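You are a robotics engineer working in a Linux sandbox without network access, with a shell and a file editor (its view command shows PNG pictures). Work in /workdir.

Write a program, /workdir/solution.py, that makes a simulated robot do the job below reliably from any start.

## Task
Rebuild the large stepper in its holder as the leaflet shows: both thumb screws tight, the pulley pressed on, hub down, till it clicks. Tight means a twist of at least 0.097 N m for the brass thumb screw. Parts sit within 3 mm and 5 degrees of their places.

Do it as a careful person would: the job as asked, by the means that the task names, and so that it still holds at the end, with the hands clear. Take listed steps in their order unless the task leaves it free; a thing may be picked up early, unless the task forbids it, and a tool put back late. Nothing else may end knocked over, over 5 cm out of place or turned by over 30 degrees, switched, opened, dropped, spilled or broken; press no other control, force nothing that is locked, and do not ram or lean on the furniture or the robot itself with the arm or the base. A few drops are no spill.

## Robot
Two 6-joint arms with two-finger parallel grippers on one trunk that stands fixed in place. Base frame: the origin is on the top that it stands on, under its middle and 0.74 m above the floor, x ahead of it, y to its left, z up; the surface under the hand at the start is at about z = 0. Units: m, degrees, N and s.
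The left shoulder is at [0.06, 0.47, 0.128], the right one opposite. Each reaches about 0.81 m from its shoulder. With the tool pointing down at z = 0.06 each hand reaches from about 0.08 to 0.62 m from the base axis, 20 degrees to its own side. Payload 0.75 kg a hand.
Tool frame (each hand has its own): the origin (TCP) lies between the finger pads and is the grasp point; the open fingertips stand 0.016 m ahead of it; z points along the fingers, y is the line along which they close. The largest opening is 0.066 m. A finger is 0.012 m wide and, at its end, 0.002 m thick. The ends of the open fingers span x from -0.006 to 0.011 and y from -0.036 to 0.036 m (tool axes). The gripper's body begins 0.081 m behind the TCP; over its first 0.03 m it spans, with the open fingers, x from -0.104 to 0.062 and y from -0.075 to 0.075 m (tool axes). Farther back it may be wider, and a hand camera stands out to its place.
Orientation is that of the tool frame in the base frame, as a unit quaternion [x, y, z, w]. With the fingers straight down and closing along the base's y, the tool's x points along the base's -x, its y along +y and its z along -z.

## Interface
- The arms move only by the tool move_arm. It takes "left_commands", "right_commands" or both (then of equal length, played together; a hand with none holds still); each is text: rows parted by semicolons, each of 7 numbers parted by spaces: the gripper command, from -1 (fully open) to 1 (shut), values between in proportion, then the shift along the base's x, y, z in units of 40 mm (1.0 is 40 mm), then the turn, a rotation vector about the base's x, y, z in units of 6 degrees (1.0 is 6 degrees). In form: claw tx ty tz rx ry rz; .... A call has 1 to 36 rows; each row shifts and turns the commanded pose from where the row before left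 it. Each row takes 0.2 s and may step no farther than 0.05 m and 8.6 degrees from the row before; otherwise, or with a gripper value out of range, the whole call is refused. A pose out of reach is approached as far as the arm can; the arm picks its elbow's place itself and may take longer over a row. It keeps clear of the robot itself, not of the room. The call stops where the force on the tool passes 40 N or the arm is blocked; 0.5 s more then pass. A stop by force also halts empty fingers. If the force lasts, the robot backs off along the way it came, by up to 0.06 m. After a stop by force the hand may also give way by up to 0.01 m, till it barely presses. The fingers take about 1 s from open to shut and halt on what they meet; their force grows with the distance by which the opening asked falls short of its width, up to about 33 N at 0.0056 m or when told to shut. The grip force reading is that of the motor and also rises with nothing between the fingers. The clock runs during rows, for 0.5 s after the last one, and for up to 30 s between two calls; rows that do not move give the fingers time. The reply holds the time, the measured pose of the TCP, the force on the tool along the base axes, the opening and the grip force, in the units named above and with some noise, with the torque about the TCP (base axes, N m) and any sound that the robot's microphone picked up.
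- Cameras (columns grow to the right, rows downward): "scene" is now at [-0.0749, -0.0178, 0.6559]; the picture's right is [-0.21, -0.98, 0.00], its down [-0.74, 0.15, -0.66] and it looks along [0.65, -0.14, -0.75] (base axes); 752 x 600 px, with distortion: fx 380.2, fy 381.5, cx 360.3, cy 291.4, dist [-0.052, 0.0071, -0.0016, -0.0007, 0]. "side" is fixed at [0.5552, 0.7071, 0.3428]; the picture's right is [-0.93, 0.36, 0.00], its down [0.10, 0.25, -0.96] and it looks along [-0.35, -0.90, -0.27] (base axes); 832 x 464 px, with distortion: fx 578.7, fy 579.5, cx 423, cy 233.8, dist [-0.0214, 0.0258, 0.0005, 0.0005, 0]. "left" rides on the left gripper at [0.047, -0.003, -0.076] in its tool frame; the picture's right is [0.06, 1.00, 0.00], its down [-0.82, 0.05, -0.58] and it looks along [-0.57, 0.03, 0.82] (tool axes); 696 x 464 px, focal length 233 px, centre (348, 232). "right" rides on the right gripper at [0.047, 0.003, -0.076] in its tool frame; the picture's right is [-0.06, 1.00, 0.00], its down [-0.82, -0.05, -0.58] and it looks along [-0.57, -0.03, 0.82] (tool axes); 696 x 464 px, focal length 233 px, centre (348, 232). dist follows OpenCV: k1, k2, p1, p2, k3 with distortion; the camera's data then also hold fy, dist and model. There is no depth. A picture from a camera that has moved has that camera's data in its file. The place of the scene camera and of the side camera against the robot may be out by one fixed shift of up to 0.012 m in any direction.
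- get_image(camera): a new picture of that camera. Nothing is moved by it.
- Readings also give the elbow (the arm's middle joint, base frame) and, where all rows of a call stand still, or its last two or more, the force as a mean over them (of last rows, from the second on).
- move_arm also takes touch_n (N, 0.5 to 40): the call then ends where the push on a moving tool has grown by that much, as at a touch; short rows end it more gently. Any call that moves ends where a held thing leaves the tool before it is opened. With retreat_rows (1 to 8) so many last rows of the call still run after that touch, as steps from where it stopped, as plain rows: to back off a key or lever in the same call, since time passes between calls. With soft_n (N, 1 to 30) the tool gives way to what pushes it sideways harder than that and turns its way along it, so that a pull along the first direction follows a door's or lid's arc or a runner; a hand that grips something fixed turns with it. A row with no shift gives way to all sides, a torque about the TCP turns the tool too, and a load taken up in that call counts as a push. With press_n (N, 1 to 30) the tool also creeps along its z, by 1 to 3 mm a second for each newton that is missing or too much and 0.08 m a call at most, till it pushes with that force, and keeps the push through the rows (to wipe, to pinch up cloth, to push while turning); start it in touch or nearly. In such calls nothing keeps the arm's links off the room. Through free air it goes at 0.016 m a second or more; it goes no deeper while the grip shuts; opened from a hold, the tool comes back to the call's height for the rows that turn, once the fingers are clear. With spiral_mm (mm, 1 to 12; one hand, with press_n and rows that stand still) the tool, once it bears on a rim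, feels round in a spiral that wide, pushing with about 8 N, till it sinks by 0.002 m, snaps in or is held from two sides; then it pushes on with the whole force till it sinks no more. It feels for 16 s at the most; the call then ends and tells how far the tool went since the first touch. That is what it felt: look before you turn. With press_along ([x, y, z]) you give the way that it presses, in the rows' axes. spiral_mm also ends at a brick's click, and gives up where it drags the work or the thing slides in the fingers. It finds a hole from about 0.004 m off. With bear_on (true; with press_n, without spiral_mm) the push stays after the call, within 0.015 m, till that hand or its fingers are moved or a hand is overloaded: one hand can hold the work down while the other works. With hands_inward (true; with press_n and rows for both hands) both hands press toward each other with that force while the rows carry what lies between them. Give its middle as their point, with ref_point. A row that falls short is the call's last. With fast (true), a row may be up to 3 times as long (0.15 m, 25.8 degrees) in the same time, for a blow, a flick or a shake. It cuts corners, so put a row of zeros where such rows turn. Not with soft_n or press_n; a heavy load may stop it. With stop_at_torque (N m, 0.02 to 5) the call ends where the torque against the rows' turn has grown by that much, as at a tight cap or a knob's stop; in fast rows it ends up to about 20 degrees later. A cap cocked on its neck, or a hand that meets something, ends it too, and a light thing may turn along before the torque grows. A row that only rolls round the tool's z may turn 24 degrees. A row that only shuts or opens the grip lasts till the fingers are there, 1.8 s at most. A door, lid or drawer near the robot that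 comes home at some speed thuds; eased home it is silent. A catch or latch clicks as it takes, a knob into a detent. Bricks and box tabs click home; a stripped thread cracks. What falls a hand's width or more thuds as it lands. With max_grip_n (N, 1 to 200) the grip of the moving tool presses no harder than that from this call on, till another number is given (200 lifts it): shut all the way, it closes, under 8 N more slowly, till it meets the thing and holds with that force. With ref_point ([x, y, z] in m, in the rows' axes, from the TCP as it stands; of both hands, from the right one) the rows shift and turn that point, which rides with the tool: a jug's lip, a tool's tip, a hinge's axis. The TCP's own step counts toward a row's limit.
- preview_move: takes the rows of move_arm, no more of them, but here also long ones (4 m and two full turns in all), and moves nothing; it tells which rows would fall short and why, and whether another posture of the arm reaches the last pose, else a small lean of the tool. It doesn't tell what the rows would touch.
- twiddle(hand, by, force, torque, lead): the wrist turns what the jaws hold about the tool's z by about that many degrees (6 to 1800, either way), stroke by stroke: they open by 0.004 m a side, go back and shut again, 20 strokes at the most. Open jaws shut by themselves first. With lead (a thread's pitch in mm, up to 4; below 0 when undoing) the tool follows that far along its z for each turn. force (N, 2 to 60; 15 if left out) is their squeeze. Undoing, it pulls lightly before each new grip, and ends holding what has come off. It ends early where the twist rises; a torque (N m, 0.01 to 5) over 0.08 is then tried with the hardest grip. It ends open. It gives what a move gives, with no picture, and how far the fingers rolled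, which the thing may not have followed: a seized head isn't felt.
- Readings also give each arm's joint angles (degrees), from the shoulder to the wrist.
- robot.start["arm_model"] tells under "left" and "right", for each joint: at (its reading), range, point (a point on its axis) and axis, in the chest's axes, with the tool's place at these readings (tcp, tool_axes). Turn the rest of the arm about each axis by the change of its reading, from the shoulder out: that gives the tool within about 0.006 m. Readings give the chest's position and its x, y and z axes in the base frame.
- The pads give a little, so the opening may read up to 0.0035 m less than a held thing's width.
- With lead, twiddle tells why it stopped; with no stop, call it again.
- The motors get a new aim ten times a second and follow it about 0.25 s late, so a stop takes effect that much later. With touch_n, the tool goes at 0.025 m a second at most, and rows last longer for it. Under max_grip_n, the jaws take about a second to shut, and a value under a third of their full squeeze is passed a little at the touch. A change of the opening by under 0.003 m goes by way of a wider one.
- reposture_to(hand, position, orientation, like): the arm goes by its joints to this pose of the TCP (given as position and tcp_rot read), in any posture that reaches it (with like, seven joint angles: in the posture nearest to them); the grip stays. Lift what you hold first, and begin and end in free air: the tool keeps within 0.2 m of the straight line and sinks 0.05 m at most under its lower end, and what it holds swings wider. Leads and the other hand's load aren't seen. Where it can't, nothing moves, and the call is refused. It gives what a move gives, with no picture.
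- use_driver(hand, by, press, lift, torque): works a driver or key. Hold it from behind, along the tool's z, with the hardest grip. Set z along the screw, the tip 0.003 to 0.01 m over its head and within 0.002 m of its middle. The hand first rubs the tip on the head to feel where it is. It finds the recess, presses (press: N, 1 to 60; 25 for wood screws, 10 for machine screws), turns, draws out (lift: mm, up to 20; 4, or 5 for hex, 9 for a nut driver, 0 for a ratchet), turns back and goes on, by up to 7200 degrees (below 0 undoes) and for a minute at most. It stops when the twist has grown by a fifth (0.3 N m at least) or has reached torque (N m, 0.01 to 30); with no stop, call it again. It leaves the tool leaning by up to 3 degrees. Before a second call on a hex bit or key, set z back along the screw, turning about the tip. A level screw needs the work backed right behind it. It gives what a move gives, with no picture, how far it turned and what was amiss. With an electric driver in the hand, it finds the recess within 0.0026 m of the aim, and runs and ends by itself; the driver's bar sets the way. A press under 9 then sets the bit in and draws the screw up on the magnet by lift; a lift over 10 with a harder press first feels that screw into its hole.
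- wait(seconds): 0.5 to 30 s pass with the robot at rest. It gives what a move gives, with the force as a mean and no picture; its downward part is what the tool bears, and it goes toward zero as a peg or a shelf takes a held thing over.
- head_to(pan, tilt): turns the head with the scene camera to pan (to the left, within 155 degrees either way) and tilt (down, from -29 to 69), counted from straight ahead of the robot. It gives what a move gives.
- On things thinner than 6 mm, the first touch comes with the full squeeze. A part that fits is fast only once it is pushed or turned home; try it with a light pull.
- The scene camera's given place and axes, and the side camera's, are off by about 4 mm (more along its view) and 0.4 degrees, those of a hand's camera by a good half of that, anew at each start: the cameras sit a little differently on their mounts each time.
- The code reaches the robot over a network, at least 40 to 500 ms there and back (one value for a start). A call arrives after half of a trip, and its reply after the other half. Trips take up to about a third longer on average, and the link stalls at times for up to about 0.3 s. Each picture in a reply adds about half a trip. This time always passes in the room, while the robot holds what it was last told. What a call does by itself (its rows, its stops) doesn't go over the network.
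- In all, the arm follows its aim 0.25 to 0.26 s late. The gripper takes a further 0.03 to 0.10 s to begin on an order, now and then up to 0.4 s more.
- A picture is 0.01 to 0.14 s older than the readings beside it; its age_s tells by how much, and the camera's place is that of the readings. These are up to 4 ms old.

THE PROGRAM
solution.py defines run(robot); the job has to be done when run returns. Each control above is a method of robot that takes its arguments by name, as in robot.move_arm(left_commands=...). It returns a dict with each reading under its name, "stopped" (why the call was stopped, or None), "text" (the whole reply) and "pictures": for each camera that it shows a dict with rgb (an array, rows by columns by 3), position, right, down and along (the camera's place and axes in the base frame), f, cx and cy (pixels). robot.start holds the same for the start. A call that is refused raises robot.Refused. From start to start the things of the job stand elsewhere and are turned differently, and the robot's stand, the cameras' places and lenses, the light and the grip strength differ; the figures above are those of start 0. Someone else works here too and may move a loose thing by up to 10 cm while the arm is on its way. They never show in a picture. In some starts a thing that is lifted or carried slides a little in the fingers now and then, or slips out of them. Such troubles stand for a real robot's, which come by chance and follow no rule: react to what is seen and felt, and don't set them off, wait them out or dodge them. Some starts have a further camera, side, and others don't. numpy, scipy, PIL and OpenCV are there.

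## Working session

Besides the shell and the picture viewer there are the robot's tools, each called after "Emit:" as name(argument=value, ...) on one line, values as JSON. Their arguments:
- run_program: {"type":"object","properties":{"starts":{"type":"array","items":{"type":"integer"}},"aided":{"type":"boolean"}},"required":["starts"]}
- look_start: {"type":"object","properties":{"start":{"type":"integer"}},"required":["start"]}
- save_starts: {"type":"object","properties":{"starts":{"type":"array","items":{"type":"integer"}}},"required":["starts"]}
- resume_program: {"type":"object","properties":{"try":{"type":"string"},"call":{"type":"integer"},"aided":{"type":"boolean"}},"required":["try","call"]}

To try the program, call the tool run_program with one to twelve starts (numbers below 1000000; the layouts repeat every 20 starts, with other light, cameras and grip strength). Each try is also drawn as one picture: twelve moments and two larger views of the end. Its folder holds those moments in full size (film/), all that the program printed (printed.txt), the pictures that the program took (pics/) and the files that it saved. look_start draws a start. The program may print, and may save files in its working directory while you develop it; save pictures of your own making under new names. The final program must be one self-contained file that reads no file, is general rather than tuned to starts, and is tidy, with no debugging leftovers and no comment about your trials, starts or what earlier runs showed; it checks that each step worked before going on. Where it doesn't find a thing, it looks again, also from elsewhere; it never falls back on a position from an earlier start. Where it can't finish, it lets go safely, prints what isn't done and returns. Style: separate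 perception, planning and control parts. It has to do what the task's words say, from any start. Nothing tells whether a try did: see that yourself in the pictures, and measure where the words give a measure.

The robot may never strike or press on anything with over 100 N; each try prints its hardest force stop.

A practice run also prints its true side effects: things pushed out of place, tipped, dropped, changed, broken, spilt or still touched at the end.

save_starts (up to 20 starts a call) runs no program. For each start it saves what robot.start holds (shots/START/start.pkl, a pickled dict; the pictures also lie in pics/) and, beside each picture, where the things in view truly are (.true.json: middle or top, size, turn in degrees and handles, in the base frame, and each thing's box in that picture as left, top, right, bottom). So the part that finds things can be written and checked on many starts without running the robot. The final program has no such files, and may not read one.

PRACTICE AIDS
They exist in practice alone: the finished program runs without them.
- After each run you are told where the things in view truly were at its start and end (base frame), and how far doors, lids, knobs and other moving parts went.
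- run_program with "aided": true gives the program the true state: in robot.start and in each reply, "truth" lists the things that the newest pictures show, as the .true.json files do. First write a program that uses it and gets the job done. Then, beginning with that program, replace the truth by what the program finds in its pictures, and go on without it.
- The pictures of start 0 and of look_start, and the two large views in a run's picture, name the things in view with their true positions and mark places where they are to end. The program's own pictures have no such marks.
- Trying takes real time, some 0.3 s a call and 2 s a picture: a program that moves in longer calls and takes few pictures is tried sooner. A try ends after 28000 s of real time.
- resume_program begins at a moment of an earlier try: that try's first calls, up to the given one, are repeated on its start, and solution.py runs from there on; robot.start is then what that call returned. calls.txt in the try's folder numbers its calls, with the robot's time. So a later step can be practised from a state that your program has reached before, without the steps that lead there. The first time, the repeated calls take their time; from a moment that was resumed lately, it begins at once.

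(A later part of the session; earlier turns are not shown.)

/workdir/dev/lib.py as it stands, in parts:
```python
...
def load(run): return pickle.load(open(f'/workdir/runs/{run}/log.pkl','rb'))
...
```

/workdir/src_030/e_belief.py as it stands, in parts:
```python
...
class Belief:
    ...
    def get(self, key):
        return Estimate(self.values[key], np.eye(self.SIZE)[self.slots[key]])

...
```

Emit:
run_program(starts=[700,701,702,703,704,705,706,707,708,709,710,711])

```text
start 700: the program ran to its end; ended at 676 s after 518 calls; force stops 0; side effects: none; picture: runs/031_start700/film.png
truly, at the start (base frame, m): motor holder middle [0.42, 0.038, 0.009], turned -176.0 degrees; rear end cap middle [0.292, 0.219, 0.018], turned -18.0 degrees; wound stator middle [0.415, 0.257, 0.029], turned 68.0 degrees; toothed rotor middle [0.314, -0.292, 0.016], turned 3.0 degrees; front end cap middle [0.302, 0.048, 0.01], turned -6.0 degrees; brass thumb screw middle [0.423, -0.189, 0.049], turned -87.0 degrees; brass thumb screw middle [0.363, -0.192, 0.049], turned -87.0 degrees; blue belt pulley middle [0.273, -0.02, 0.009], turned -55.0 degrees; large stepper parts board middle [0.356, -0.14, 0.022], turned -87.0 degrees; large stepper parts board middle [0.391, 0.224, 0.005], turned -77.0 degrees; large stepper leaflet middle [0.63, 0.05, 0.133], turned -90.0 degrees
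truly, at the end (base frame, m): motor holder middle [0.42, 0.038, 0.009], turned -176.0 degrees; rear end cap middle [0.42, 0.042, 0.021], turned -176.0 degrees; wound stator middle [0.42, 0.038, 0.048], turned 5.0 degrees; toothed rotor middle [0.42, 0.038, 0.064], turned -158.0 degrees; front end cap middle [0.42, 0.038, 0.076], turned 4.0 degrees; brass thumb screw middle [0.44, 0.061, 0.061], turned -90.0 degrees; brass thumb screw middle [0.4, 0.015, 0.061], turned -87.0 degrees; blue belt pulley middle [0.42, 0.038, 0.097], turned -36.0 degrees; large stepper parts board middle [0.391, 0.224, 0.005], turned -77.0 degrees; large stepper parts board middle [0.355, -0.142, 0.022], turned -88.0 degrees; orange t-shirt middle [0.353, 0.593, 0.048], its own corners (two of the hem, then the upper outer ends) [[0.447, 0.601, 0.008], [0.342, 0.573, 0.006], [0.433, 0.722, 0.016], [0.422, 0.533, 0.005]], the middle of its top edge [0.242, 0.625, 0.009], 12% lying open; white laundry basket middle [0.455, 0.615, 0.043], turned -90.0 degrees; large stepper leaflet middle [0.63, 0.05, 0.133], turned -90.0 degrees; green t-shirt middle [0.561, 0.621, 0.05], its own corners (two of the hem, then the upper outer ends) [[0.463, 0.664, 0.006], [0.495, 0.646, 0.005], [0.464, 0.581, 0.034], [0.465, 0.596, 0.008]], the middle of its top edge [0.62, 0.6, 0.082], 13% lying open
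Trouble: the left arm was stopped: stopped in row 1 (left hand): the held thing left the tool; the commanded pose is now the measured one

start 701: the program ran to its end; ended at 693 s after 429 calls; force stops 0; side effects: none; picture: runs/031_start701/film.png
truly, at the start (base frame, m): motor holder middle [0.312, 0.061, 0.009], turned 86.0 degrees; rear end cap middle [0.437, 0.262, 0.018], turned -108.0 degrees; wound stator middle [0.444, 0.177, 0.029], turned 173.0 degrees; toothed rotor middle [0.487, 0.031, 0.043], turned -172.0 degrees; front end cap middle [0.255, -0.222, 0.019], turned -155.0 degrees; brass thumb screw middle [0.4, -0.211, 0.049], turned -97.0 degrees; brass thumb screw middle [0.34, -0.204, 0.049], turned -97.0 degrees; blue belt pulley middle [0.418, 0.088, 0.009], turned -172.0 degrees; large stepper parts board middle [0.341, -0.152, 0.022], turned -97.0 degrees; large stepper parts board middle [0.37, 0.246, 0.005], turned -99.0 degrees; large stepper leaflet middle [0.63, 0.05, 0.133], turned -90.0 degrees
truly, at the end (base frame, m): motor holder middle [0.312, 0.061, 0.009], turned 86.0 degrees; rear end cap middle [0.315, 0.061, 0.021], turned 85.0 degrees; wound stator middle [0.312, 0.061, 0.048], turned 85.0 degrees; toothed rotor middle [0.312, 0.061, 0.064], turned 169.0 degrees; front end cap middle [0.312, 0.061, 0.076], turned -95.0 degrees; brass thumb screw middle [0.332, 0.038, 0.061], turned -113.0 degrees; brass thumb screw middle [0.292, 0.084, 0.061], turned -101.0 degrees; blue belt pulley middle [0.312, 0.061, 0.097], turned 124.0 degrees; large stepper parts board middle [0.37, 0.246, 0.005], turned -99.0 degrees; large stepper parts board middle [0.34, -0.153, 0.022], turned -97.0 degrees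; orange t-shirt middle [0.353, 0.592, 0.048], its own corners (two of the hem, then the upper outer ends) [[0.447, 0.601, 0.008], [0.343, 0.573, 0.006], [0.434, 0.721, 0.016], [0.422, 0.533, 0.005]], the middle of its top edge [0.243, 0.625, 0.009], 12% lying open; large stepper leaflet middle [0.63, 0.05, 0.133], turned -90.0 degrees; white laundry basket middle [0.455, 0.615, 0.043], turned -90.0 degrees; green t-shirt middle [0.561, 0.621, 0.05], its own corners (two of the hem, then the upper outer ends) [[0.463, 0.664, 0.006], [0.495, 0.645, 0.005], [0.464, 0.581, 0.034], [0.465, 0.596, 0.008]], the middle of its top edge [0.62, 0.6, 0.082], 13% lying open

start 702: the program ran to its end; ended at 869 s after 469 calls; force stops 0; side effects: none; picture: runs/031_start702/film.png
truly, at the start (base frame, m): motor holder middle [0.278, 0.045, 0.009], turned 160.0 degrees; rear end cap middle [0.476, 0.255, 0.015], turned 92.0 degrees; wound stator middle [0.195, 0.273, 0.02], turned -12.0 degrees; toothed rotor middle [0.259, -0.166, 0.052], turned 153.0 degrees; front end cap middle [0.263, -0.081, 0.019], turned -80.0 degrees; brass thumb screw middle [0.42, -0.182, 0.049], turned -90.0 degrees; brass thumb screw middle [0.36, -0.182, 0.049], turned -90.0 degrees; blue belt pulley middle [0.36, -0.116, 0.018], turned 53.0 degrees; large stepper parts board middle [0.355, 0.23, 0.005], turned -90.0 degrees; large stepper parts board middle [0.355, -0.13, 0.022], turned -90.0 degrees; large stepper leaflet middle [0.591, -0.03, 0.133], turned -95.0 degrees; orange t-shirt middle [0.353, 0.593, 0.048], its own corners (two of the hem, then the upper outer ends) [[0.447, 0.601, 0.008], [0.342, 0.573, 0.006], [0.433, 0.722, 0.016], [0.422, 0.533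, 0.005]], the middle of its top edge [0.242, 0.625, 0.009], 12% lying open
truly, at the end (base frame, m): motor holder middle [0.278, 0.045, 0.009], turned 160.0 degrees; rear end cap middle [0.279, 0.049, 0.021], turned 160.0 degrees; wound stator middle [0.278, 0.045, 0.048], turned -19.0 degrees; toothed rotor middle [0.278, 0.045, 0.064], turned 164.0 degrees; front end cap middle [0.278, 0.045, 0.076], turned -19.0 degrees; brass thumb screw middle [0.305, 0.059, 0.061], turned -141.0 degrees; brass thumb screw middle [0.25, 0.033, 0.061], turned -128.0 degrees; blue belt pulley middle [0.278, 0.045, 0.097], turned 23.0 degrees; large stepper parts board middle [0.355, 0.23, 0.005], turned -90.0 degrees; large stepper parts board middle [0.355, -0.132, 0.022], turned -90.0 degrees; orange t-shirt middle [0.353, 0.593, 0.048], its own corners (two of the hem, then the upper outer ends) [[0.447, 0.601, 0.008], [0.342, 0.573, 0.006], [0.433, 0.722, 0.016], [0.422, 0.533, 0.005]], the middle of its top edge [0.242, 0.625, 0.009], 12% lying open; large stepper leaflet middle [0.591, -0.03, 0.133], turned -95.0 degrees; white laundry basket middle [0.455, 0.615, 0.043], turned -90.0 degrees; green t-shirt middle [0.561, 0.621, 0.05], its own corners (two of the hem, then the upper outer ends) [[0.463, 0.664, 0.006], [0.495, 0.646, 0.005], [0.464, 0.581, 0.034], [0.465, 0.596, 0.008]], the middle of its top edge [0.62, 0.6, 0.082], 13% lying open
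Trouble: the pulley isn't where it was seen

start 703: the program ran to its end; ended at 612 s after 440 calls; force stops 0; side effects: none; picture: runs/031_start703/film.png
truly, at the start (base frame, m): motor holder middle [0.377, 0.053, 0.009], turned -91.0 degrees; rear end cap middle [0.318, 0.315, 0.018], turned 111.0 degrees; wound stator middle [0.141, 0.109, 0.02], turned 94.0 degrees; toothed rotor middle [0.379, 0.164, 0.052], turned -94.0 degrees; front end cap middle [0.517, -0.25, 0.01], turned -132.0 degrees; brass thumb screw middle [0.4, -0.215, 0.049], turned -94.0 degrees; brass thumb screw middle [0.34, -0.211, 0.049], turned -94.0 degrees; blue belt pulley middle [0.482, 0.082, 0.009], turned -35.0 degrees; large stepper parts board middle [0.355, 0.23, 0.005], turned -90.0 degrees; large stepper parts board middle [0.339, -0.159, 0.022], turned -94.0 degrees; large stepper leaflet middle [0.63, 0.05, 0.133], turned -90.0 degrees
truly, at the end (base frame, m): motor holder middle [0.377, 0.053, 0.009], turned -91.0 degrees; rear end cap middle [0.373, 0.053, 0.021], turned -91.0 degrees; wound stator middle [0.377, 0.052, 0.048], turned 89.0 degrees; toothed rotor middle [0.377, 0.053, 0.064], turned -109.0 degrees; front end cap middle [0.377, 0.053, 0.076], turned -91.0 degrees; brass thumb screw middle [0.356, 0.075, 0.061], turned -144.0 degrees; brass thumb screw middle [0.398, 0.031, 0.061], turned -149.0 degrees; blue belt pulley middle [0.377, 0.053, 0.097], turned 10.0 degrees; large stepper parts board middle [0.355, 0.23, 0.005], turned -90.0 degrees; large stepper parts board middle [0.338, -0.159, 0.022], turned -94.0 degrees; orange t-shirt middle [0.353, 0.593, 0.048], its own corners (two of the hem, then the upper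 outer ends) [[0.447, 0.601, 0.008], [0.342, 0.573, 0.006], [0.433, 0.722, 0.016], [0.422, 0.533, 0.005]], the middle of its top edge [0.242, 0.625, 0.009], 12% lying open; white laundry basket middle [0.455, 0.615, 0.043], turned -90.0 degrees; large stepper leaflet middle [0.63, 0.05, 0.133], turned -90.0 degrees; green t-shirt middle [0.561, 0.621, 0.05], its own corners (two of the hem, then the upper outer ends) [[0.463, 0.664, 0.006], [0.495, 0.646, 0.005], [0.464, 0.581, 0.034], [0.465, 0.596, 0.008]], the middle of its top edge [0.62, 0.6, 0.082], 13% lying open

start 704: the program ran to its end; ended at 628 s after 517 calls; force stops 0; side effects: none; picture: runs/031_start704/film.png
truly, at the start (base frame, m): motor holder middle [0.377, 0.051, 0.009], turned -95.0 degrees; rear end cap middle [0.267, 0.093, 0.009], turned -175.0 degrees; wound stator middle [0.436, 0.324, 0.028], turned -47.0 degrees; toothed rotor middle [0.306, 0.242, 0.052], turned -176.0 degrees; front end cap middle [0.305, -0.093, 0.019], turned -67.0 degrees; brass thumb screw middle [0.444, -0.202, 0.049], turned -101.0 degrees; brass thumb screw middle [0.385, -0.191, 0.049], turned -101.0 degrees; blue belt pulley middle [0.24, -0.019, 0.009], turned -149.0 degrees; large stepper parts board middle [0.353, 0.239, 0.005], turned -94.0 degrees; large stepper parts board middle [0.39, -0.139, 0.022], turned -101.0 degrees; large stepper leaflet middle [0.625, 0.025, 0.133], turned -90.0 degrees; orange t-shirt middle [0.353, 0.592, 0.048], its own corners (two of the hem, then the upper outer ends) [[0.447, 0.601, 0.008], [0.343, 0.573, 0.006], [0.434, 0.721, 0.016], [0.422, 0.533, 0.005]], the middle of its top edge [0.243, 0.625, 0.009], 12% lying open
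truly, at the end (base frame, m): motor holder middle [0.377, 0.051, 0.009], turned -95.0 degrees; rear end cap middle [0.374, 0.051, 0.021], turned -96.0 degrees; wound stator middle [0.377, 0.051, 0.048], turned -96.0 degrees; toothed rotor middle [0.377, 0.051, 0.064], turned 163.0 degrees; front end cap middle [0.378, 0.051, 0.076], turned -96.0 degrees; brass thumb screw middle [0.396, 0.027, 0.061], turned -109.0 degrees; brass thumb screw middle [0.358, 0.074, 0.061], turned -101.0 degrees; blue belt pulley middle [0.377, 0.051, 0.097], turned -125.0 degrees; large stepper parts board middle [0.353, 0.239, 0.005], turned -94.0 degrees; large stepper parts board middle [0.39, -0.14, 0.022], turned -101.0 degrees; orange t-shirt middle [0.353, 0.592, 0.048], its own corners (two of the hem, then the upper outer ends) [[0.447, 0.601, 0.008], [0.343, 0.573, 0.006], [0.434, 0.721, 0.016], [0.422, 0.533, 0.005]], the middle of its top edge [0.243, 0.625, 0.009], 12% lying open; white laundry basket middle [0.455, 0.615, 0.043], turned -90.0 degrees; large stepper leaflet middle [0.625, 0.025, 0.133], turned -90.0 degrees

start 705: the program ran to its end; ended at 690 s after 456 calls; force stops 0; side effects: none; picture: runs/031_start705/film.png
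truly, at the start (base frame, m): motor holder middle [0.406, -0.057, 0.009], turned -94.0 degrees; rear end cap middle [0.242, 0.056, 0.016], turned 125.0 degrees; wound stator middle [0.381, 0.207, 0.029], turned 118.0 degrees; toothed rotor middle [0.177, -0.025, 0.043], turned 122.0 degrees; front end cap middle [0.168, -0.209, 0.01], turned -136.0 degrees; brass thumb screw middle [0.437, -0.292, 0.049], turned -87.0 degrees; brass thumb screw middle [0.377, -0.295, 0.049], turned -87.0 degrees; blue belt pulley middle [0.312, -0.267, 0.018], turned 72.0 degrees; large stepper parts board middle [0.353, 0.131, 0.005], turned -86.0 degrees; large stepper parts board middle [0.37, -0.244, 0.022], turned -87.0 degrees; large stepper leaflet middle [0.625, -0.019, 0.133], turned -90.0 degrees
truly, at the end (base frame, m): motor holder middle [0.406, -0.058, 0.009], turned -94.0 degrees; rear end cap middle [0.402, -0.058, 0.021], turned -94.0 degrees; wound stator middle [0.406, -0.058, 0.048], turned 86.0 degrees; toothed rotor middle [0.406, -0.058, 0.064], turned 99.0 degrees; front end cap middle [0.406, -0.058, 0.076], turned -94.0 degrees; brass thumb screw middle [0.386, -0.035, 0.061], turned -152.0 degrees; brass thumb screw middle [0.426, -0.081, 0.061], turned -107.0 degrees; blue belt pulley middle [0.406, -0.058, 0.097], turned 128.0 degrees; large stepper parts board middle [0.37, -0.244, 0.022], turned -87.0 degrees; orange t-shirt middle [0.353, 0.493, 0.048], its own corners (two of the hem, then the upper outer ends) [[0.447, 0.501, 0.008], [0.342, 0.473, 0.006], [0.433, 0.622, 0.016], [0.422, 0.433, 0.005]], the middle of its top edge [0.242, 0.525, 0.009], 12% lying open; large stepper parts board middle [0.353, 0.131, 0.005], turned -86.0 degrees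; white laundry basket middle [0.455, 0.515, 0.043], turned -90.0 degrees; green t-shirt middle [0.561, 0.521, 0.05], its own corners (two of the hem, then the upper outer ends) [[0.463, 0.564, 0.006], [0.495, 0.546, 0.005], [0.464, 0.481, 0.034], [0.465, 0.496, 0.008]], the middle of its top edge [0.62, 0.5, 0.082], 13% lying open; large stepper leaflet middle [0.625, -0.019, 0.133], turned -90.0 degrees

start 706: the program ran to its end; ended at 764 s after 474 calls; force stops 0; side effects: none; picture: runs/031_start706/film.png
truly, at the start (base frame, m): motor holder middle [0.419, -0.038, 0.009], turned -4.0 degrees; rear end cap middle [0.267, 0.201, 0.018], turned -117.0 degrees; wound stator middle [0.435, 0.147, 0.029], turned 107.0 degrees; toothed rotor middle [0.223, -0.026, 0.043], turned -42.0 degrees; front end cap middle [0.154, -0.244, 0.01], turned 123.0 degrees; brass thumb screw middle [0.425, -0.306, 0.049], turned -91.0 degrees; brass thumb screw middle [0.365, -0.305, 0.049], turned -91.0 degrees; blue belt pulley middle [0.231, -0.288, 0.009], turned -71.0 degrees; large stepper parts board middle [0.338, 0.144, 0.005], turned -90.0 degrees; large stepper parts board middle [0.361, -0.253, 0.022], turned -91.0 degrees; large stepper leaflet middle [0.612, -0.103, 0.133], turned -89.0 degrees; orange t-shirt middle [0.353, 0.492, 0.048], its own corners (two of the hem, then the upper outer ends) [[0.447, 0.501, 0.008], [0.343, 0.473, 0.006], [0.434, 0.621, 0.016], [0.422, 0.433, 0.005]], the middle of its top edge [0.243, 0.525, 0.009], 12% lying open
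truly, at the end (base frame, m): motor holder middle [0.419, -0.038, 0.009], turned -4.0 degrees; rear end cap middle [0.419, -0.042, 0.021], turned -5.0 degrees; wound stator middle [0.419, -0.038, 0.048], turned -5.0 degrees; toothed rotor middle [0.419, -0.038, 0.064], turned -46.0 degrees; front end cap middle [0.419, -0.038, 0.076], turned 175.0 degrees; brass thumb screw middle [0.396, -0.058, 0.061], turned -102.0 degrees; brass thumb screw middle [0.442, -0.019, 0.061], turned -79.0 degrees; blue belt pulley middle [0.419, -0.038, 0.097], turned -80.0 degrees; large stepper parts board middle [0.36, -0.253, 0.022], turned -91.0 degrees; orange t-shirt middle [0.353, 0.492, 0.048], its own corners (two of the hem, then the upper outer ends) [[0.447, 0.501, 0.008], [0.343, 0.473, 0.006], [0.434, 0.621, 0.016], [0.422, 0.433, 0.005]], the middle of its top edge [0.243, 0.525, 0.009], 12% lying open; large stepper parts board middle [0.338, 0.144, 0.005], turned -90.0 degrees; white laundry basket middle [0.455, 0.515, 0.043], turned -90.0 degrees; large stepper leaflet middle [0.612, -0.103, 0.133], turned -89.0 degrees; green t-shirt middle [0.561, 0.521, 0.05], its own corners (two of the hem, then the upper outer ends) [[0.463, 0.564, 0.006], [0.495, 0.545, 0.005], [0.464, 0.481, 0.034], [0.465, 0.496, 0.008]], the middle of its top edge [0.62, 0.5, 0.082], 13% lying open
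Trouble: the right arm was stopped: stopped in row 14 (right hand): the held thing left the tool; the commanded pose is now the measured one
Trouble: the pulley isn't where it should be

start 707: the program ran to its end; ended at 734 s after 527 calls; force stops 0; side effects: none; picture: runs/031_start707/film.png
truly, at the start (base frame, m): motor holder middle [0.44, 0.049, 0.009], turned 79.0 degrees; rear end cap middle [0.268, 0.235, 0.018], turned 133.0 degrees; wound stator middle [0.46, 0.206, 0.027], turned -34.0 degrees; toothed rotor middle [0.261, 0.085, 0.043], turned 3.0 degrees; front end cap middle [0.205, -0.136, 0.01], turned 99.0 degrees; brass thumb screw middle [0.444, -0.215, 0.049], turned -94.0 degrees; brass thumb screw middle [0.384, -0.21, 0.049], turned -94.0 degrees; blue belt pulley middle [0.238, -0.208, 0.009], turned 123.0 degrees; large stepper parts board middle [0.349, 0.241, 0.005], turned -99.0 degrees; large stepper parts board middle [0.383, -0.158, 0.022], turned -94.0 degrees; large stepper leaflet middle [0.623, 0.033, 0.133], turned -91.0 degrees
truly, at the end (base frame, m): motor holder middle [0.44, 0.049, 0.009], turned 79.0 degrees; rear end cap middle [0.444, 0.048, 0.021], turned 79.0 degrees; wound stator middle [0.441, 0.049, 0.048], turned -101.0 degrees; toothed rotor middle [0.441, 0.049, 0.064], turned 18.0 degrees; front end cap middle [0.441, 0.049, 0.076], turned 79.0 degrees; brass thumb screw middle [0.424, 0.074, 0.061], turned -129.0 degrees; brass thumb screw middle [0.458, 0.024, 0.061], turned -46.0 degrees; blue belt pulley middle [0.441, 0.049, 0.097], turned -129.0 degrees; large stepper parts board middle [0.349, 0.241, 0.005], turned -99.0 degrees; large stepper parts board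 middle [0.383, -0.158, 0.022], turned -95.0 degrees; orange t-shirt middle [0.353, 0.592, 0.048], its own corners (two of the hem, then the upper outer ends) [[0.447, 0.601, 0.008], [0.343, 0.573, 0.006], [0.434, 0.721, 0.016], [0.422, 0.533, 0.005]], the middle of its top edge [0.243, 0.625, 0.009], 12% lying open; white laundry basket middle [0.455, 0.615, 0.043], turned -90.0 degrees; large stepper leaflet middle [0.623, 0.033, 0.133], turned -91.0 degrees; green t-shirt middle [0.561, 0.621, 0.05], its own corners (two of the hem, then the upper outer ends) [[0.463, 0.664, 0.006], [0.495, 0.645, 0.005], [0.464, 0.581, 0.034], [0.465, 0.596, 0.008]], the middle of its top edge [0.62, 0.6, 0.082], 13% lying open

start 708: the program ran to its end; ended at 660 s after 515 calls; force stops 0; side effects: none; picture: runs/031_start708/film.png
truly, at the start (base frame, m): motor holder middle [0.392, 0.042, 0.009], turned -86.0 degrees; rear end cap middle [0.228, 0.01, 0.009], turned -179.0 degrees; wound stator middle [0.422, 0.256, 0.029], turned -114.0 degrees; toothed rotor middle [0.324, -0.257, 0.043], turned 86.0 degrees; front end cap middle [0.473, -0.285, 0.01], turned 56.0 degrees; brass thumb screw middle [0.42, -0.182, 0.049], turned -90.0 degrees; brass thumb screw middle [0.36, -0.182, 0.049], turned -90.0 degrees; blue belt pulley middle [0.449, -0.099, 0.018], turned -133.0 degrees; large stepper parts board middle [0.355, -0.13, 0.022], turned -90.0 degrees; large stepper parts board middle [0.34, 0.225, 0.005], turned -82.0 degrees; large stepper leaflet middle [0.619, 0.091, 0.133], turned -94.0 degrees
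truly, at the end (base frame, m): motor holder middle [0.392, 0.042, 0.009], turned -86.0 degrees; rear end cap middle [0.389, 0.042, 0.021], turned -87.0 degrees; wound stator middle [0.392, 0.042, 0.048], turned -87.0 degrees; toothed rotor middle [0.392, 0.042, 0.064], turned 148.0 degrees; front end cap middle [0.392, 0.042, 0.076], turned -87.0 degrees; brass thumb screw middle [0.369, 0.062, 0.061], turned -64.0 degrees; brass thumb screw middle [0.415, 0.022, 0.061], turned -128.0 degrees; blue belt pulley middle [0.392, 0.042, 0.097], turned -130.0 degrees; large stepper parts board middle [0.34, 0.225, 0.005], turned -82.0 degrees; large stepper parts board middle [0.355, -0.131, 0.022], turned -90.0 degrees; orange t-shirt middle [0.353, 0.592, 0.048], its own corners (two of the hem, then the upper outer ends) [[0.447, 0.601, 0.008], [0.343, 0.573, 0.006], [0.434, 0.721, 0.016], [0.422, 0.533, 0.005]], the middle of its top edge [0.243, 0.625, 0.009], 12% lying open; large stepper leaflet middle [0.619, 0.091, 0.133], turned -94.0 degrees; white laundry basket middle [0.455, 0.615, 0.043], turned -90.0 degrees; green t-shirt middle [0.561, 0.621, 0.05], its own corners (two of the hem, then the upper outer ends) [[0.463, 0.664, 0.006], [0.495, 0.645, 0.005], [0.464, 0.581, 0.034], [0.465, 0.596, 0.008]], the middle of its top edge [0.62, 0.6, 0.082], 13% lying open

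start 709: the program ran to its end; ended at 713 s after 448 calls; force stops 0; side effects: none; picture: runs/031_start709/film.png
truly, at the start (base frame, m): motor holder middle [0.36, 0.046, 0.009], turned 23.0 degrees; rear end cap middle [0.4, 0.325, 0.018], turned -174.0 degrees; wound stator middle [0.209, 0.09, 0.02], turned -95.0 degrees; toothed rotor middle [0.236, -0.153, 0.043], turned -173.0 degrees; front end cap middle [0.463, -0.304, 0.01], turned -126.0 degrees; brass thumb screw middle [0.42, -0.182, 0.049], turned -90.0 degrees; brass thumb screw middle [0.36, -0.182, 0.049], turned -90.0 degrees; blue belt pulley middle [0.275, 0.176, 0.018], turned -177.0 degrees; large stepper parts board middle [0.355, -0.13, 0.022], turned -90.0 degrees; large stepper leaflet middle [0.579, 0.071, 0.133], turned -91.0 degrees; large stepper parts board middle [0.341, 0.256, 0.005], turned -82.0 degrees
truly, at the end (base frame, m): motor holder middle [0.36, 0.046, 0.009], turned 23.0 degrees; rear end cap middle [0.361, 0.043, 0.021], turned 22.0 degrees; wound stator middle [0.36, 0.046, 0.048], turned -158.0 degrees; toothed rotor middle [0.36, 0.046, 0.064], turned -135.0 degrees; front end cap middle [0.36, 0.047, 0.076], turned -158.0 degrees; brass thumb screw middle [0.348, 0.018, 0.061], turned -111.0 degrees; brass thumb screw middle [0.372, 0.074, 0.061], turned -86.0 degrees; blue belt pulley middle [0.36, 0.046, 0.097], turned 161.0 degrees; large stepper parts board middle [0.341, 0.256, 0.005], turned -82.0 degrees; large stepper parts board middle [0.355, -0.131, 0.022], turned -90.0 degrees; orange t-shirt middle [0.353, 0.593, 0.048], its own corners (two of the hem, then the upper outer ends) [[0.447, 0.601, 0.008], [0.342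, 0.573, 0.006], [0.433, 0.722, 0.016], [0.422, 0.533, 0.005]], the middle of its top edge [0.242, 0.625, 0.009], 12% lying open; large stepper leaflet middle [0.579, 0.071, 0.133], turned -91.0 degrees; white laundry basket middle [0.455, 0.615, 0.043], turned -90.0 degrees; green t-shirt middle [0.561, 0.621, 0.05], its own corners (two of the hem, then the upper outer ends) [[0.463, 0.664, 0.006], [0.495, 0.646, 0.005], [0.464, 0.581, 0.034], [0.465, 0.596, 0.008]], the middle of its top edge [0.62, 0.6, 0.082], 13% lying open
Trouble: the stator isn't where it should be

start 710: the program ran to its end; ended at 885 s after 513 calls; force stops 0; side effects: none; picture: runs/031_start710/film.png
truly, at the start (base frame, m): motor holder middle [0.269, 0.03, 0.009], turned 2.0 degrees; rear end cap middle [0.199, 0.195, 0.009], turned -149.0 degrees; wound stator middle [0.433, 0.326, 0.029], turned 154.0 degrees; toothed rotor middle [0.179, -0.156, 0.016], turned -90.0 degrees; front end cap middle [0.468, 0.064, 0.01], turned 84.0 degrees; brass thumb screw middle [0.42, -0.183, 0.049], turned -87.0 degrees; brass thumb screw middle [0.36, -0.187, 0.049], turned -87.0 degrees; blue belt pulley middle [0.383, -0.278, 0.009], turned -173.0 degrees; large stepper parts board middle [0.351, 0.256, 0.005], turned -78.0 degrees; large stepper parts board middle [0.353, -0.135, 0.022], turned -87.0 degrees; large stepper leaflet middle [0.627, 0.049, 0.133], turned -88.0 degrees; orange t-shirt middle [0.353, 0.593, 0.048], its own corners (two of the hem, then the upper outer ends) [[0.447, 0.601, 0.008], [0.342, 0.573, 0.006], [0.433, 0.722, 0.016], [0.422, 0.533, 0.005]], the middle of its top edge [0.242, 0.625, 0.009], 12% lying open; white laundry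 basket middle [0.455, 0.615, 0.043], turned -90.0 degrees
truly, at the end (base frame, m): motor holder middle [0.269, 0.03, 0.009], turned 2.0 degrees; rear end cap middle [0.269, 0.026, 0.021], turned 1.0 degrees; wound stator middle [0.269, 0.03, 0.048], turned -179.0 degrees; toothed rotor middle [0.269, 0.029, 0.064], turned -14.0 degrees; front end cap middle [0.269, 0.03, 0.076], turned 1.0 degrees; brass thumb screw middle [0.248, 0.008, 0.061], turned -104.0 degrees; brass thumb screw middle [0.29, 0.051, 0.061], turned -123.0 degrees; blue belt pulley middle [0.269, 0.029, 0.097], turned -128.0 degrees; large stepper parts board middle [0.351, 0.256, 0.005], turned -78.0 degrees; large stepper parts board middle [0.352, -0.136, 0.022], turned -87.0 degrees; orange t-shirt middle [0.353, 0.593, 0.048], its own corners (two of the hem, then the upper outer ends) [[0.447, 0.601, 0.008], [0.342, 0.573, 0.006], [0.433, 0.722, 0.016], [0.422, 0.533, 0.005]], the middle of its top edge [0.242, 0.625, 0.009], 12% lying open; white laundry basket middle [0.455, 0.615, 0.043], turned -90.0 degrees; large stepper leaflet middle [0.627, 0.049, 0.133], turned -88.0 degrees; green t-shirt middle [0.561, 0.621, 0.05], its own corners (two of the hem, then the upper outer ends) [[0.463, 0.664, 0.006], [0.495, 0.646, 0.005], [0.464, 0.581, 0.034], [0.465, 0.596, 0.008]], the middle of its top edge [0.62, 0.6, 0.082], 13% lying open
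Trouble: the front end cap isn't where it should be

start 711: the program ran to its end; ended at 737 s after 522 calls; force stops 0; side effects: none; picture: runs/031_start711/film.png
truly, at the start (base frame, m): motor holder middle [0.36, -0.013, 0.009], turned -88.0 degrees; rear end cap middle [0.186, -0.052, 0.009], turned 84.0 degrees; wound stator middle [0.176, 0.044, 0.02], turned -149.0 degrees; toothed rotor middle [0.367, 0.058, 0.023], turned 21.0 degrees; front end cap middle [0.2, -0.225, 0.019], turned -102.0 degrees; brass thumb screw middle [0.354, -0.252, 0.049], turned -88.0 degrees; brass thumb screw middle [0.294, -0.253, 0.049], turned -88.0 degrees; blue belt pulley middle [0.42, -0.216, 0.009], turned -65.0 degrees; large stepper parts board middle [0.3, 0.183, 0.005], turned -90.0 degrees; large stepper parts board middle [0.287, -0.202, 0.022], turned -88.0 degrees; large stepper leaflet middle [0.568, 0.028, 0.133], turned -87.0 degrees
truly, at the end (base frame, m): motor holder middle [0.36, -0.013, 0.009], turned -88.0 degrees; rear end cap middle [0.357, -0.013, 0.021], turned -89.0 degrees; wound stator middle [0.36, -0.013, 0.048], turned -88.0 degrees; toothed rotor middle [0.36, -0.013, 0.064], turned -13.0 degrees; front end cap middle [0.36, -0.013, 0.076], turned -88.0 degrees; brass thumb screw middle [0.338, 0.008, 0.061], turned -121.0 degrees; brass thumb screw middle [0.382, -0.034, 0.061], turned -146.0 degrees; blue belt pulley middle [0.36, -0.013, 0.097], turned 10.0 degrees; large stepper parts board middle [0.287, -0.202, 0.022], turned -88.0 degrees; large stepper parts board middle [0.3, 0.185, 0.005], turned -90.0 degrees; orange t-shirt middle [0.303, 0.542, 0.048], its own corners (two of the hem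, then the upper outer ends) [[0.397, 0.551, 0.008], [0.293, 0.523, 0.006], [0.383, 0.671, 0.016], [0.372, 0.483, 0.005]], the middle of its top edge [0.193, 0.575, 0.008], 12% lying open; white laundry basket middle [0.405, 0.565, 0.043], turned -90.0 degrees; green t-shirt middle [0.511, 0.571, 0.05], its own corners (two of the hem, then the upper outer ends) [[0.413, 0.614, 0.006], [0.445, 0.595, 0.005], [0.414, 0.531, 0.034], [0.415, 0.546, 0.008]], the middle of its top edge [0.57, 0.55, 0.082], 13% lying open; large stepper leaflet middle [0.568, 0.028, 0.133], turned -87.0 degrees
Trouble: the pulley isn't where it should be
```

View /workdir/runs/031_start706/film.png

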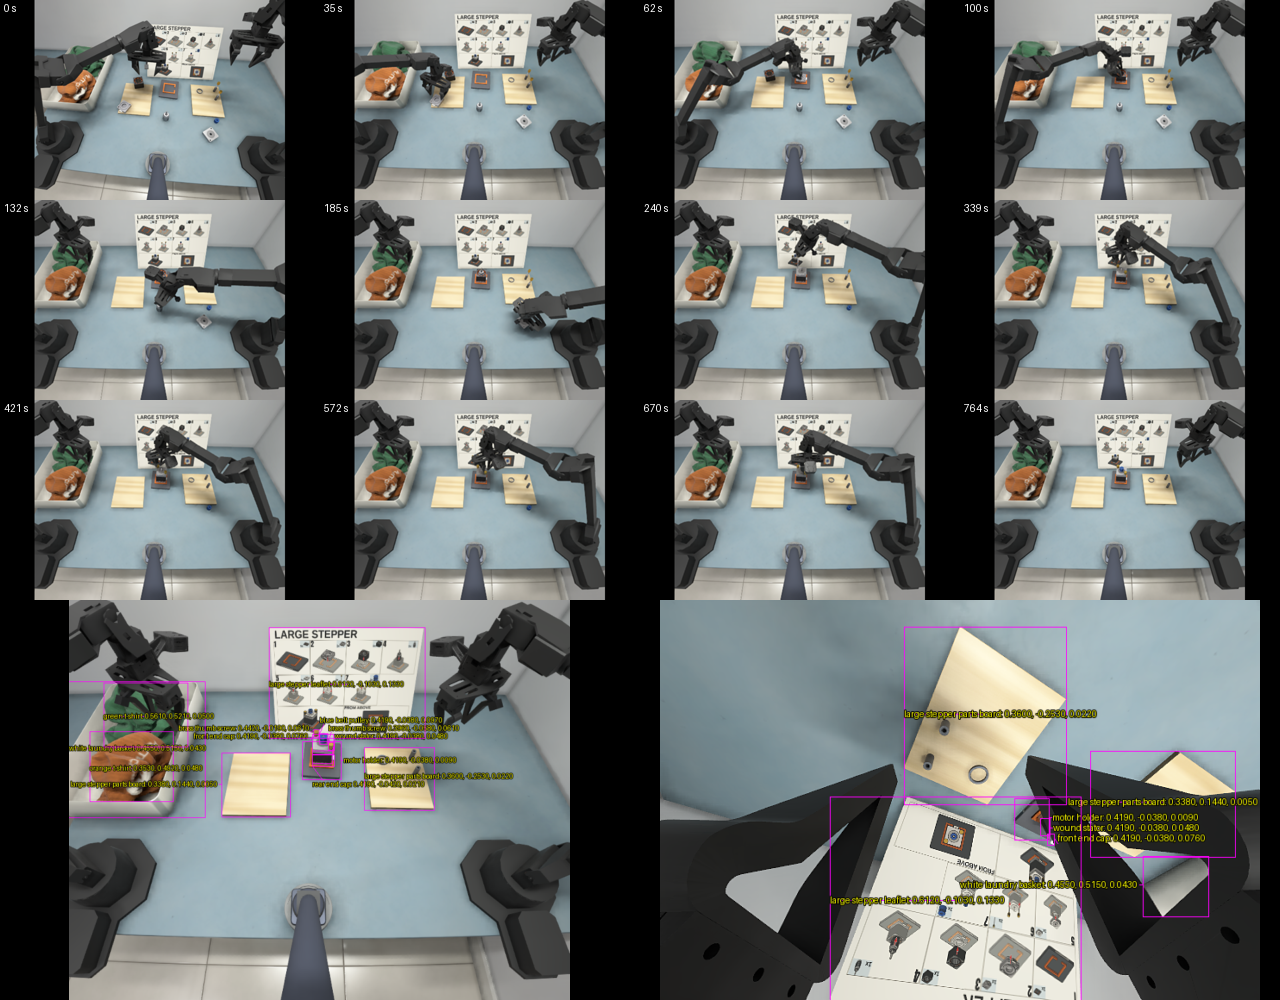

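```bash
cd /workdir && cp -r src src_031 && cp solution.py final_031.py && ls runs/031_start700 && ls runs/031_start700/film && ls runs/031_start700/pics | wc -l && head -20 runs/031_start700/calls.txt | cut -c1-250 && grep -n -i "stop\|snap\|crack\|thud" runs/031_start70[06]/calls.txt | cut -c1-250 | head -20
```

```text
calls.txt
film
film.png
pics
printed.txt
solution.py
00_0s.png
01_22s.png
02_64s.png
03_87s.png
04_119s.png
05_172s.png
06_216s.png
07_307s.png
08_381s.png
09_458s.png
10_629s.png
11_676s.png
316
1 3.1 s move_arm
2 6.2 s move_arm
3 7.4 s head_to
4 7.5 s get_image
5 14.6 s move_arm
6 14.6 s get_image
7 18.8 s move_arm
8 18.9 s get_image
9 22.3 s move_arm
10 22.4 s get_image
11 26.3 s move_arm
12 26.3 s get_image
13 33.3 s move_arm
14 33.4 s get_image
15 34.7 s move_arm
16 34.7 s get_image
17 36.0 s move_arm
18 36.1 s get_image
19 37.6 s move_arm
20 39.6 s move_arm
```

```bash
cd /workdir && ls v | head -40; ls runs/031_start706/pics | tail -8; ls runs/031_start707/pics | tail -6; cat start0/pics/000_scene.json | head -c 1500; ls start0/pics shots/0/pics; python - <<'E'
import json
d=json.load(open('/workdir/shots/0/pics/000_scene.true.json'))
for t in (d if isinstance(d,list) else d.get('things',d)): print(t)
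E
```

```text
a.png
b.png
scenes0.png
scenes1.png
scenes2.png
scenes3.png
scenes4.png
513_right.json
513_right.png
517_right.json
517_right.png
519_right.json
519_right.png
521_right.json
521_right.png
570_right.json
570_right.png
573_left.json
573_left.png
575_left.json
575_left.png
{"position": [-0.0749, -0.0178, 0.6559], "right": [-0.2052, -0.9787, 0.0], "down": [-0.7358, 0.1543, -0.6594], "along": [0.6454, -0.1353, -0.7518], "f": 380.2, "cx": 360.3, "cy": 291.4, "fy": 381.5, "dist": [-0.052, 0.0071, -0.0016, -0.0007, 0], "model": "radial", "age_s": 0.062}shots/0/pics:
000_left.json
000_left.png
000_left.true.json
000_right.json
000_right.png
000_right.true.json
000_scene.json
000_scene.png
000_scene.true.json
000_side.json
000_side.png
000_side.true.json

start0/pics:
000_left.json
000_left.png
000_right.json
000_right.png
000_scene.json
000_scene.png
000_side.json
000_side.png
{'name': 'motor holder', 'centre': [0.42, 0.038, 0.009], 'size': [0.13, 0.11, 0.017], 'yaw': -176.0, 'tilt': 0, 'foot_top_z': [0.0, 0.017], 'box': [260, 293, 321, 355]}
{'name': 'rear end cap', 'centre': [0.293, 0.219, 0.018], 'size': [0.056, 0.063, 0.018], 'yaw': -18.0, 'tilt': 0, 'foot_top_z': [0.009, 0.028], 'box': [172, 374, 214, 409]}
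{'name': 'wound stator', 'centre': [0.415, 0.257, 0.029], 'size': [0.056, 0.056, 0.04], 'yaw': 68.0, 'tilt': 0, 'foot_top_z': [0.009, 0.049], 'box': [154, 316, 199, 355]}
{'name': 'toothed rotor', 'centre': [0.314, -0.292, 0.016], 'size': [0.032, 0.032, 0.085], 'yaw': 3.0, 'tilt': 90, 'foot_top_z': [-0.006, 0.038], 'box': [436, 326, 478, 345]}
{'name': 'front end cap', 'centre': [0.302, 0.048, 0.01], 'size': [0.056, 0.056, 0.02], 'yaw': -6.0, 'tilt': 0, 'foot_top_z': [0.0, 0.02], 'box': [273, 356, 305, 388]}
{'name': 'brass thumb screw', 'centre': [0.423, -0.189, 0.049], 'size': [0.015, 0.015, 0.079], 'yaw': -87.0, 'tilt': 0, 'foot_top_z': [0.009, 0.088], 'box': [393, 276, 401, 294]}
{'name': 'brass thumb screw', 'centre': [0.363, -0.192, 0.049], 'size': [0.015, 0.015, 0.079], 'yaw': -87.0, 'tilt': 0, 'foot_top_z': [0.009, 0.088], 'box': [403, 298, 411, 317]}
{'name': 'blue belt pulley', 'centre': [0.273, -0.02, 0.009], 'size': [0.022, 0.022, 0.019], 'yaw': -55.0, 'tilt': 0, 'foot_top_z': [0.0, 0.019], 'box': [321, 371, 334, 387]}
{'name': 'large stepper parts board', 'centre': [0.392, 0.224, 0.005], 'size': [0.17, 0.21, 0.009], 'yaw': -77.0, 'tilt': 0, 'foot_top_z': [0.0, 0.009], 'box': [149, 298, 253, 414]}
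{'name': 'large stepper parts board', 'centre': [0.355, -0.14, 0.022], 'size': [0.17, 0.21, 0.043], 'yaw': -87.0, 'tilt': 0, 'foot_top_z': [0.0, 0.043], 'box': [329, 288, 439, 390]}
{'name': 'large stepper leaflet', 'centre': [0.63, 0.05, 0.133], 'size': [0.42, 0.193, 0.265], 'yaw': -90.0, 'tilt': 0, 'foot_top_z': [0.0, 0.265], 'box': [147, 135, 370, 300]}
```

```bash
cd /workdir && python - <<'E'
import cv2,numpy as np,glob
a=cv2.imread('runs/031_start706/pics/521_right.png'); b=cv2.imread('runs/031_start706/pics/519_right.png'); c=cv2.imread('runs/031_start707/pics/575_left.png'); d=cv2.imread('runs/031_start707/pics/573_left.png')
im=np.vstack([np.hstack([a,b]),np.hstack([c,d])]); cv2.imwrite('v/a.png',im); print(im.shape)
E
ls runs/031_start706/film; grep -rn "leaflet" dev/*.py | head -5 | cut -c1-160; ls runs | head -30 | tr '\n' ' '
```

```text
(928, 1392, 3)
00_0s.png
01_35s.png
02_62s.png
03_100s.png
04_132s.png
05_185s.png
06_240s.png
07_339s.png
08_421s.png
09_572s.png
10_670s.png
11_764s.png
dev/e1.py:2:# leaflet width
dev/e1.py:18:sub('dev/hooks.py',', round(sv.leaflet.width, 2))',')')
dev/e1.py:19:sub('dev/stest.py',"' off%.0f w%.2f'%(np.linalg.norm(m),sv.leaflet.width)","' off%.0f'%np.linalg.norm(m)")
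dev/hooks.py:67:hook(Survey, 'from_head', after=lambda r, sv, pan: say('HEAD', pan, 'leaflet', sv.leaflet and (np.round(sv.leaflet.T[:2, 3], 3), round(yaw_of(sv
dev/leaftest.py:5:    v=view_of(run,L,n,'scene'); lf=Chart(v,v.place).leaflet()
002_start0 003_start17 004_start10 004_start13 005_start9 006_start1 006_start14 006_start8 007_start14 008_start14 009_start14 010_start1 010_start14 010_start2 010_start4 010_start6 010_start8 011_start1 011_start14 011_start15 011_start2 011_start4 011_start8 012_start1 012_start14 012_start16 012_start2 012_start6 012_start8 013_start2 
```

View /workdir/v/a.png

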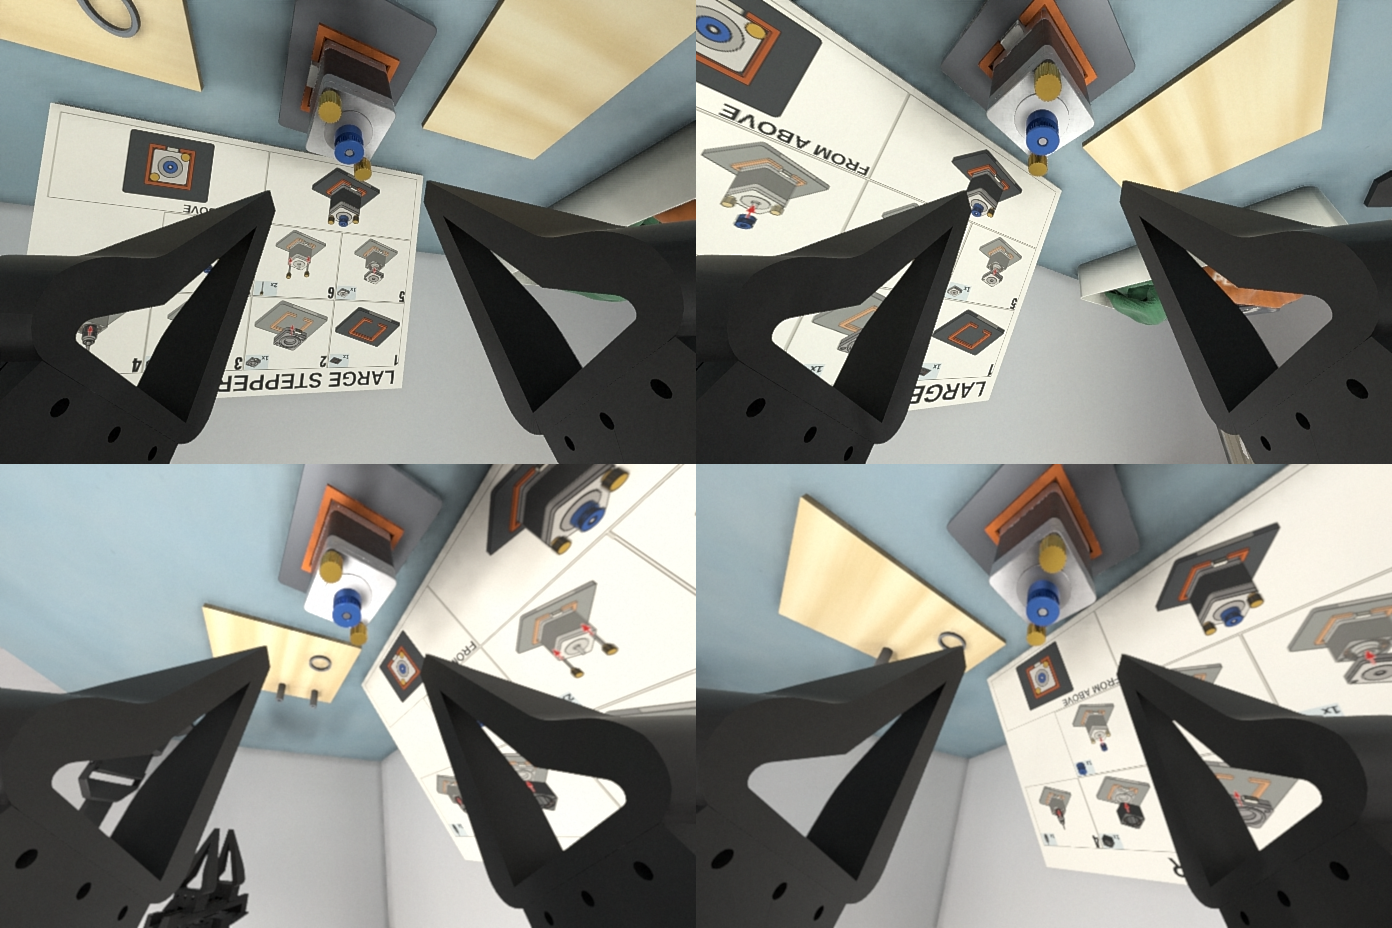

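```bash
cd /workdir && for s in 700 702 706 709 710 711; do echo $s $(grep -n head_to runs/031_start$s/calls.txt | cut -d: -f2 | tr '\n' ';'); done; ls runs/031_start706/pics | grep png | tr '\n' ' ' | cut -c1-3000; echo; ls runs/031_start700/pics | grep scene.png | tr '\n' ' '
```

```text
700 3 7.4 s head_to;
702 3 8.6 s head_to;
706 3 8.2 s head_to;
709 3 8.4 s head_to;
710 3 8.4 s head_to;
711 3 8.4 s head_to;
000_left.png 000_right.png 000_scene.png 000_side.png 005_scene.png 008_left.png 010_left.png 013_left.png 016_left.png 019_left.png 021_left.png 023_left.png 027_left.png 030_left.png 032_left.png 034_left.png 039_left.png 043_left.png 046_left.png 048_left.png 051_left.png 054_left.png 058_left.png 060_left.png 062_left.png 065_left.png 069_left.png 074_right.png 076_right.png 079_right.png 081_right.png 084_right.png 086_right.png 088_right.png 092_right.png 094_right.png 097_right.png 099_right.png 101_right.png 103_right.png 106_right.png 108_right.png 110_right.png 112_right.png 117_right.png 119_right.png 122_right.png 125_right.png 127_right.png 130_right.png 133_right.png 135_right.png 137_right.png 139_right.png 141_right.png 144_right.png 148_right.png 150_right.png 153_right.png 155_right.png 157_right.png 160_right.png 163_right.png 165_right.png 167_right.png 169_right.png 171_right.png 173_right.png 176_right.png 178_right.png 182_right.png 185_right.png 187_right.png 189_right.png 191_right.png 193_right.png 196_right.png 199_right.png 201_right.png 203_right.png 205_right.png 207_right.png 209_right.png 211_right.png 214_right.png 218_right.png 220_right.png 222_right.png 225_right.png 227_right.png 238_right.png 240_right.png 251_right.png 253_right.png 264_right.png 266_right.png 277_right.png 279_right.png 289_right.png 292_right.png 294_right.png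 304_right.png 306_right.png 309_right.png 311_right.png 318_scene.png 320_right.png 322_right.png 324_right.png 326_right.png 328_right.png 352_right.png 355_right.png 357_right.png 367_right.png 369_right.png 371_right.png 382_right.png 384_right.png 395_right.png 397_right.png 399_right.png 401_right.png 411_right.png 413_right.png 424_right.png 426_right.png 428_right.png 439_right.png 441_right.png 443_right.png 445_right.png 455_right.png 457_right.png 459_right.png 482_right.png 484_right.png 487_scene.png 489_right.png 491_right.png 493_right.png 495_right.png 497_right.png 499_right.png 502_right.png 504_right.png 506_right.png 509_right.png 511_right.png 513_right.png 517_right.png 519_right.png 521_right.png 

000_scene.png 005_scene.png 344_scene.png 
```

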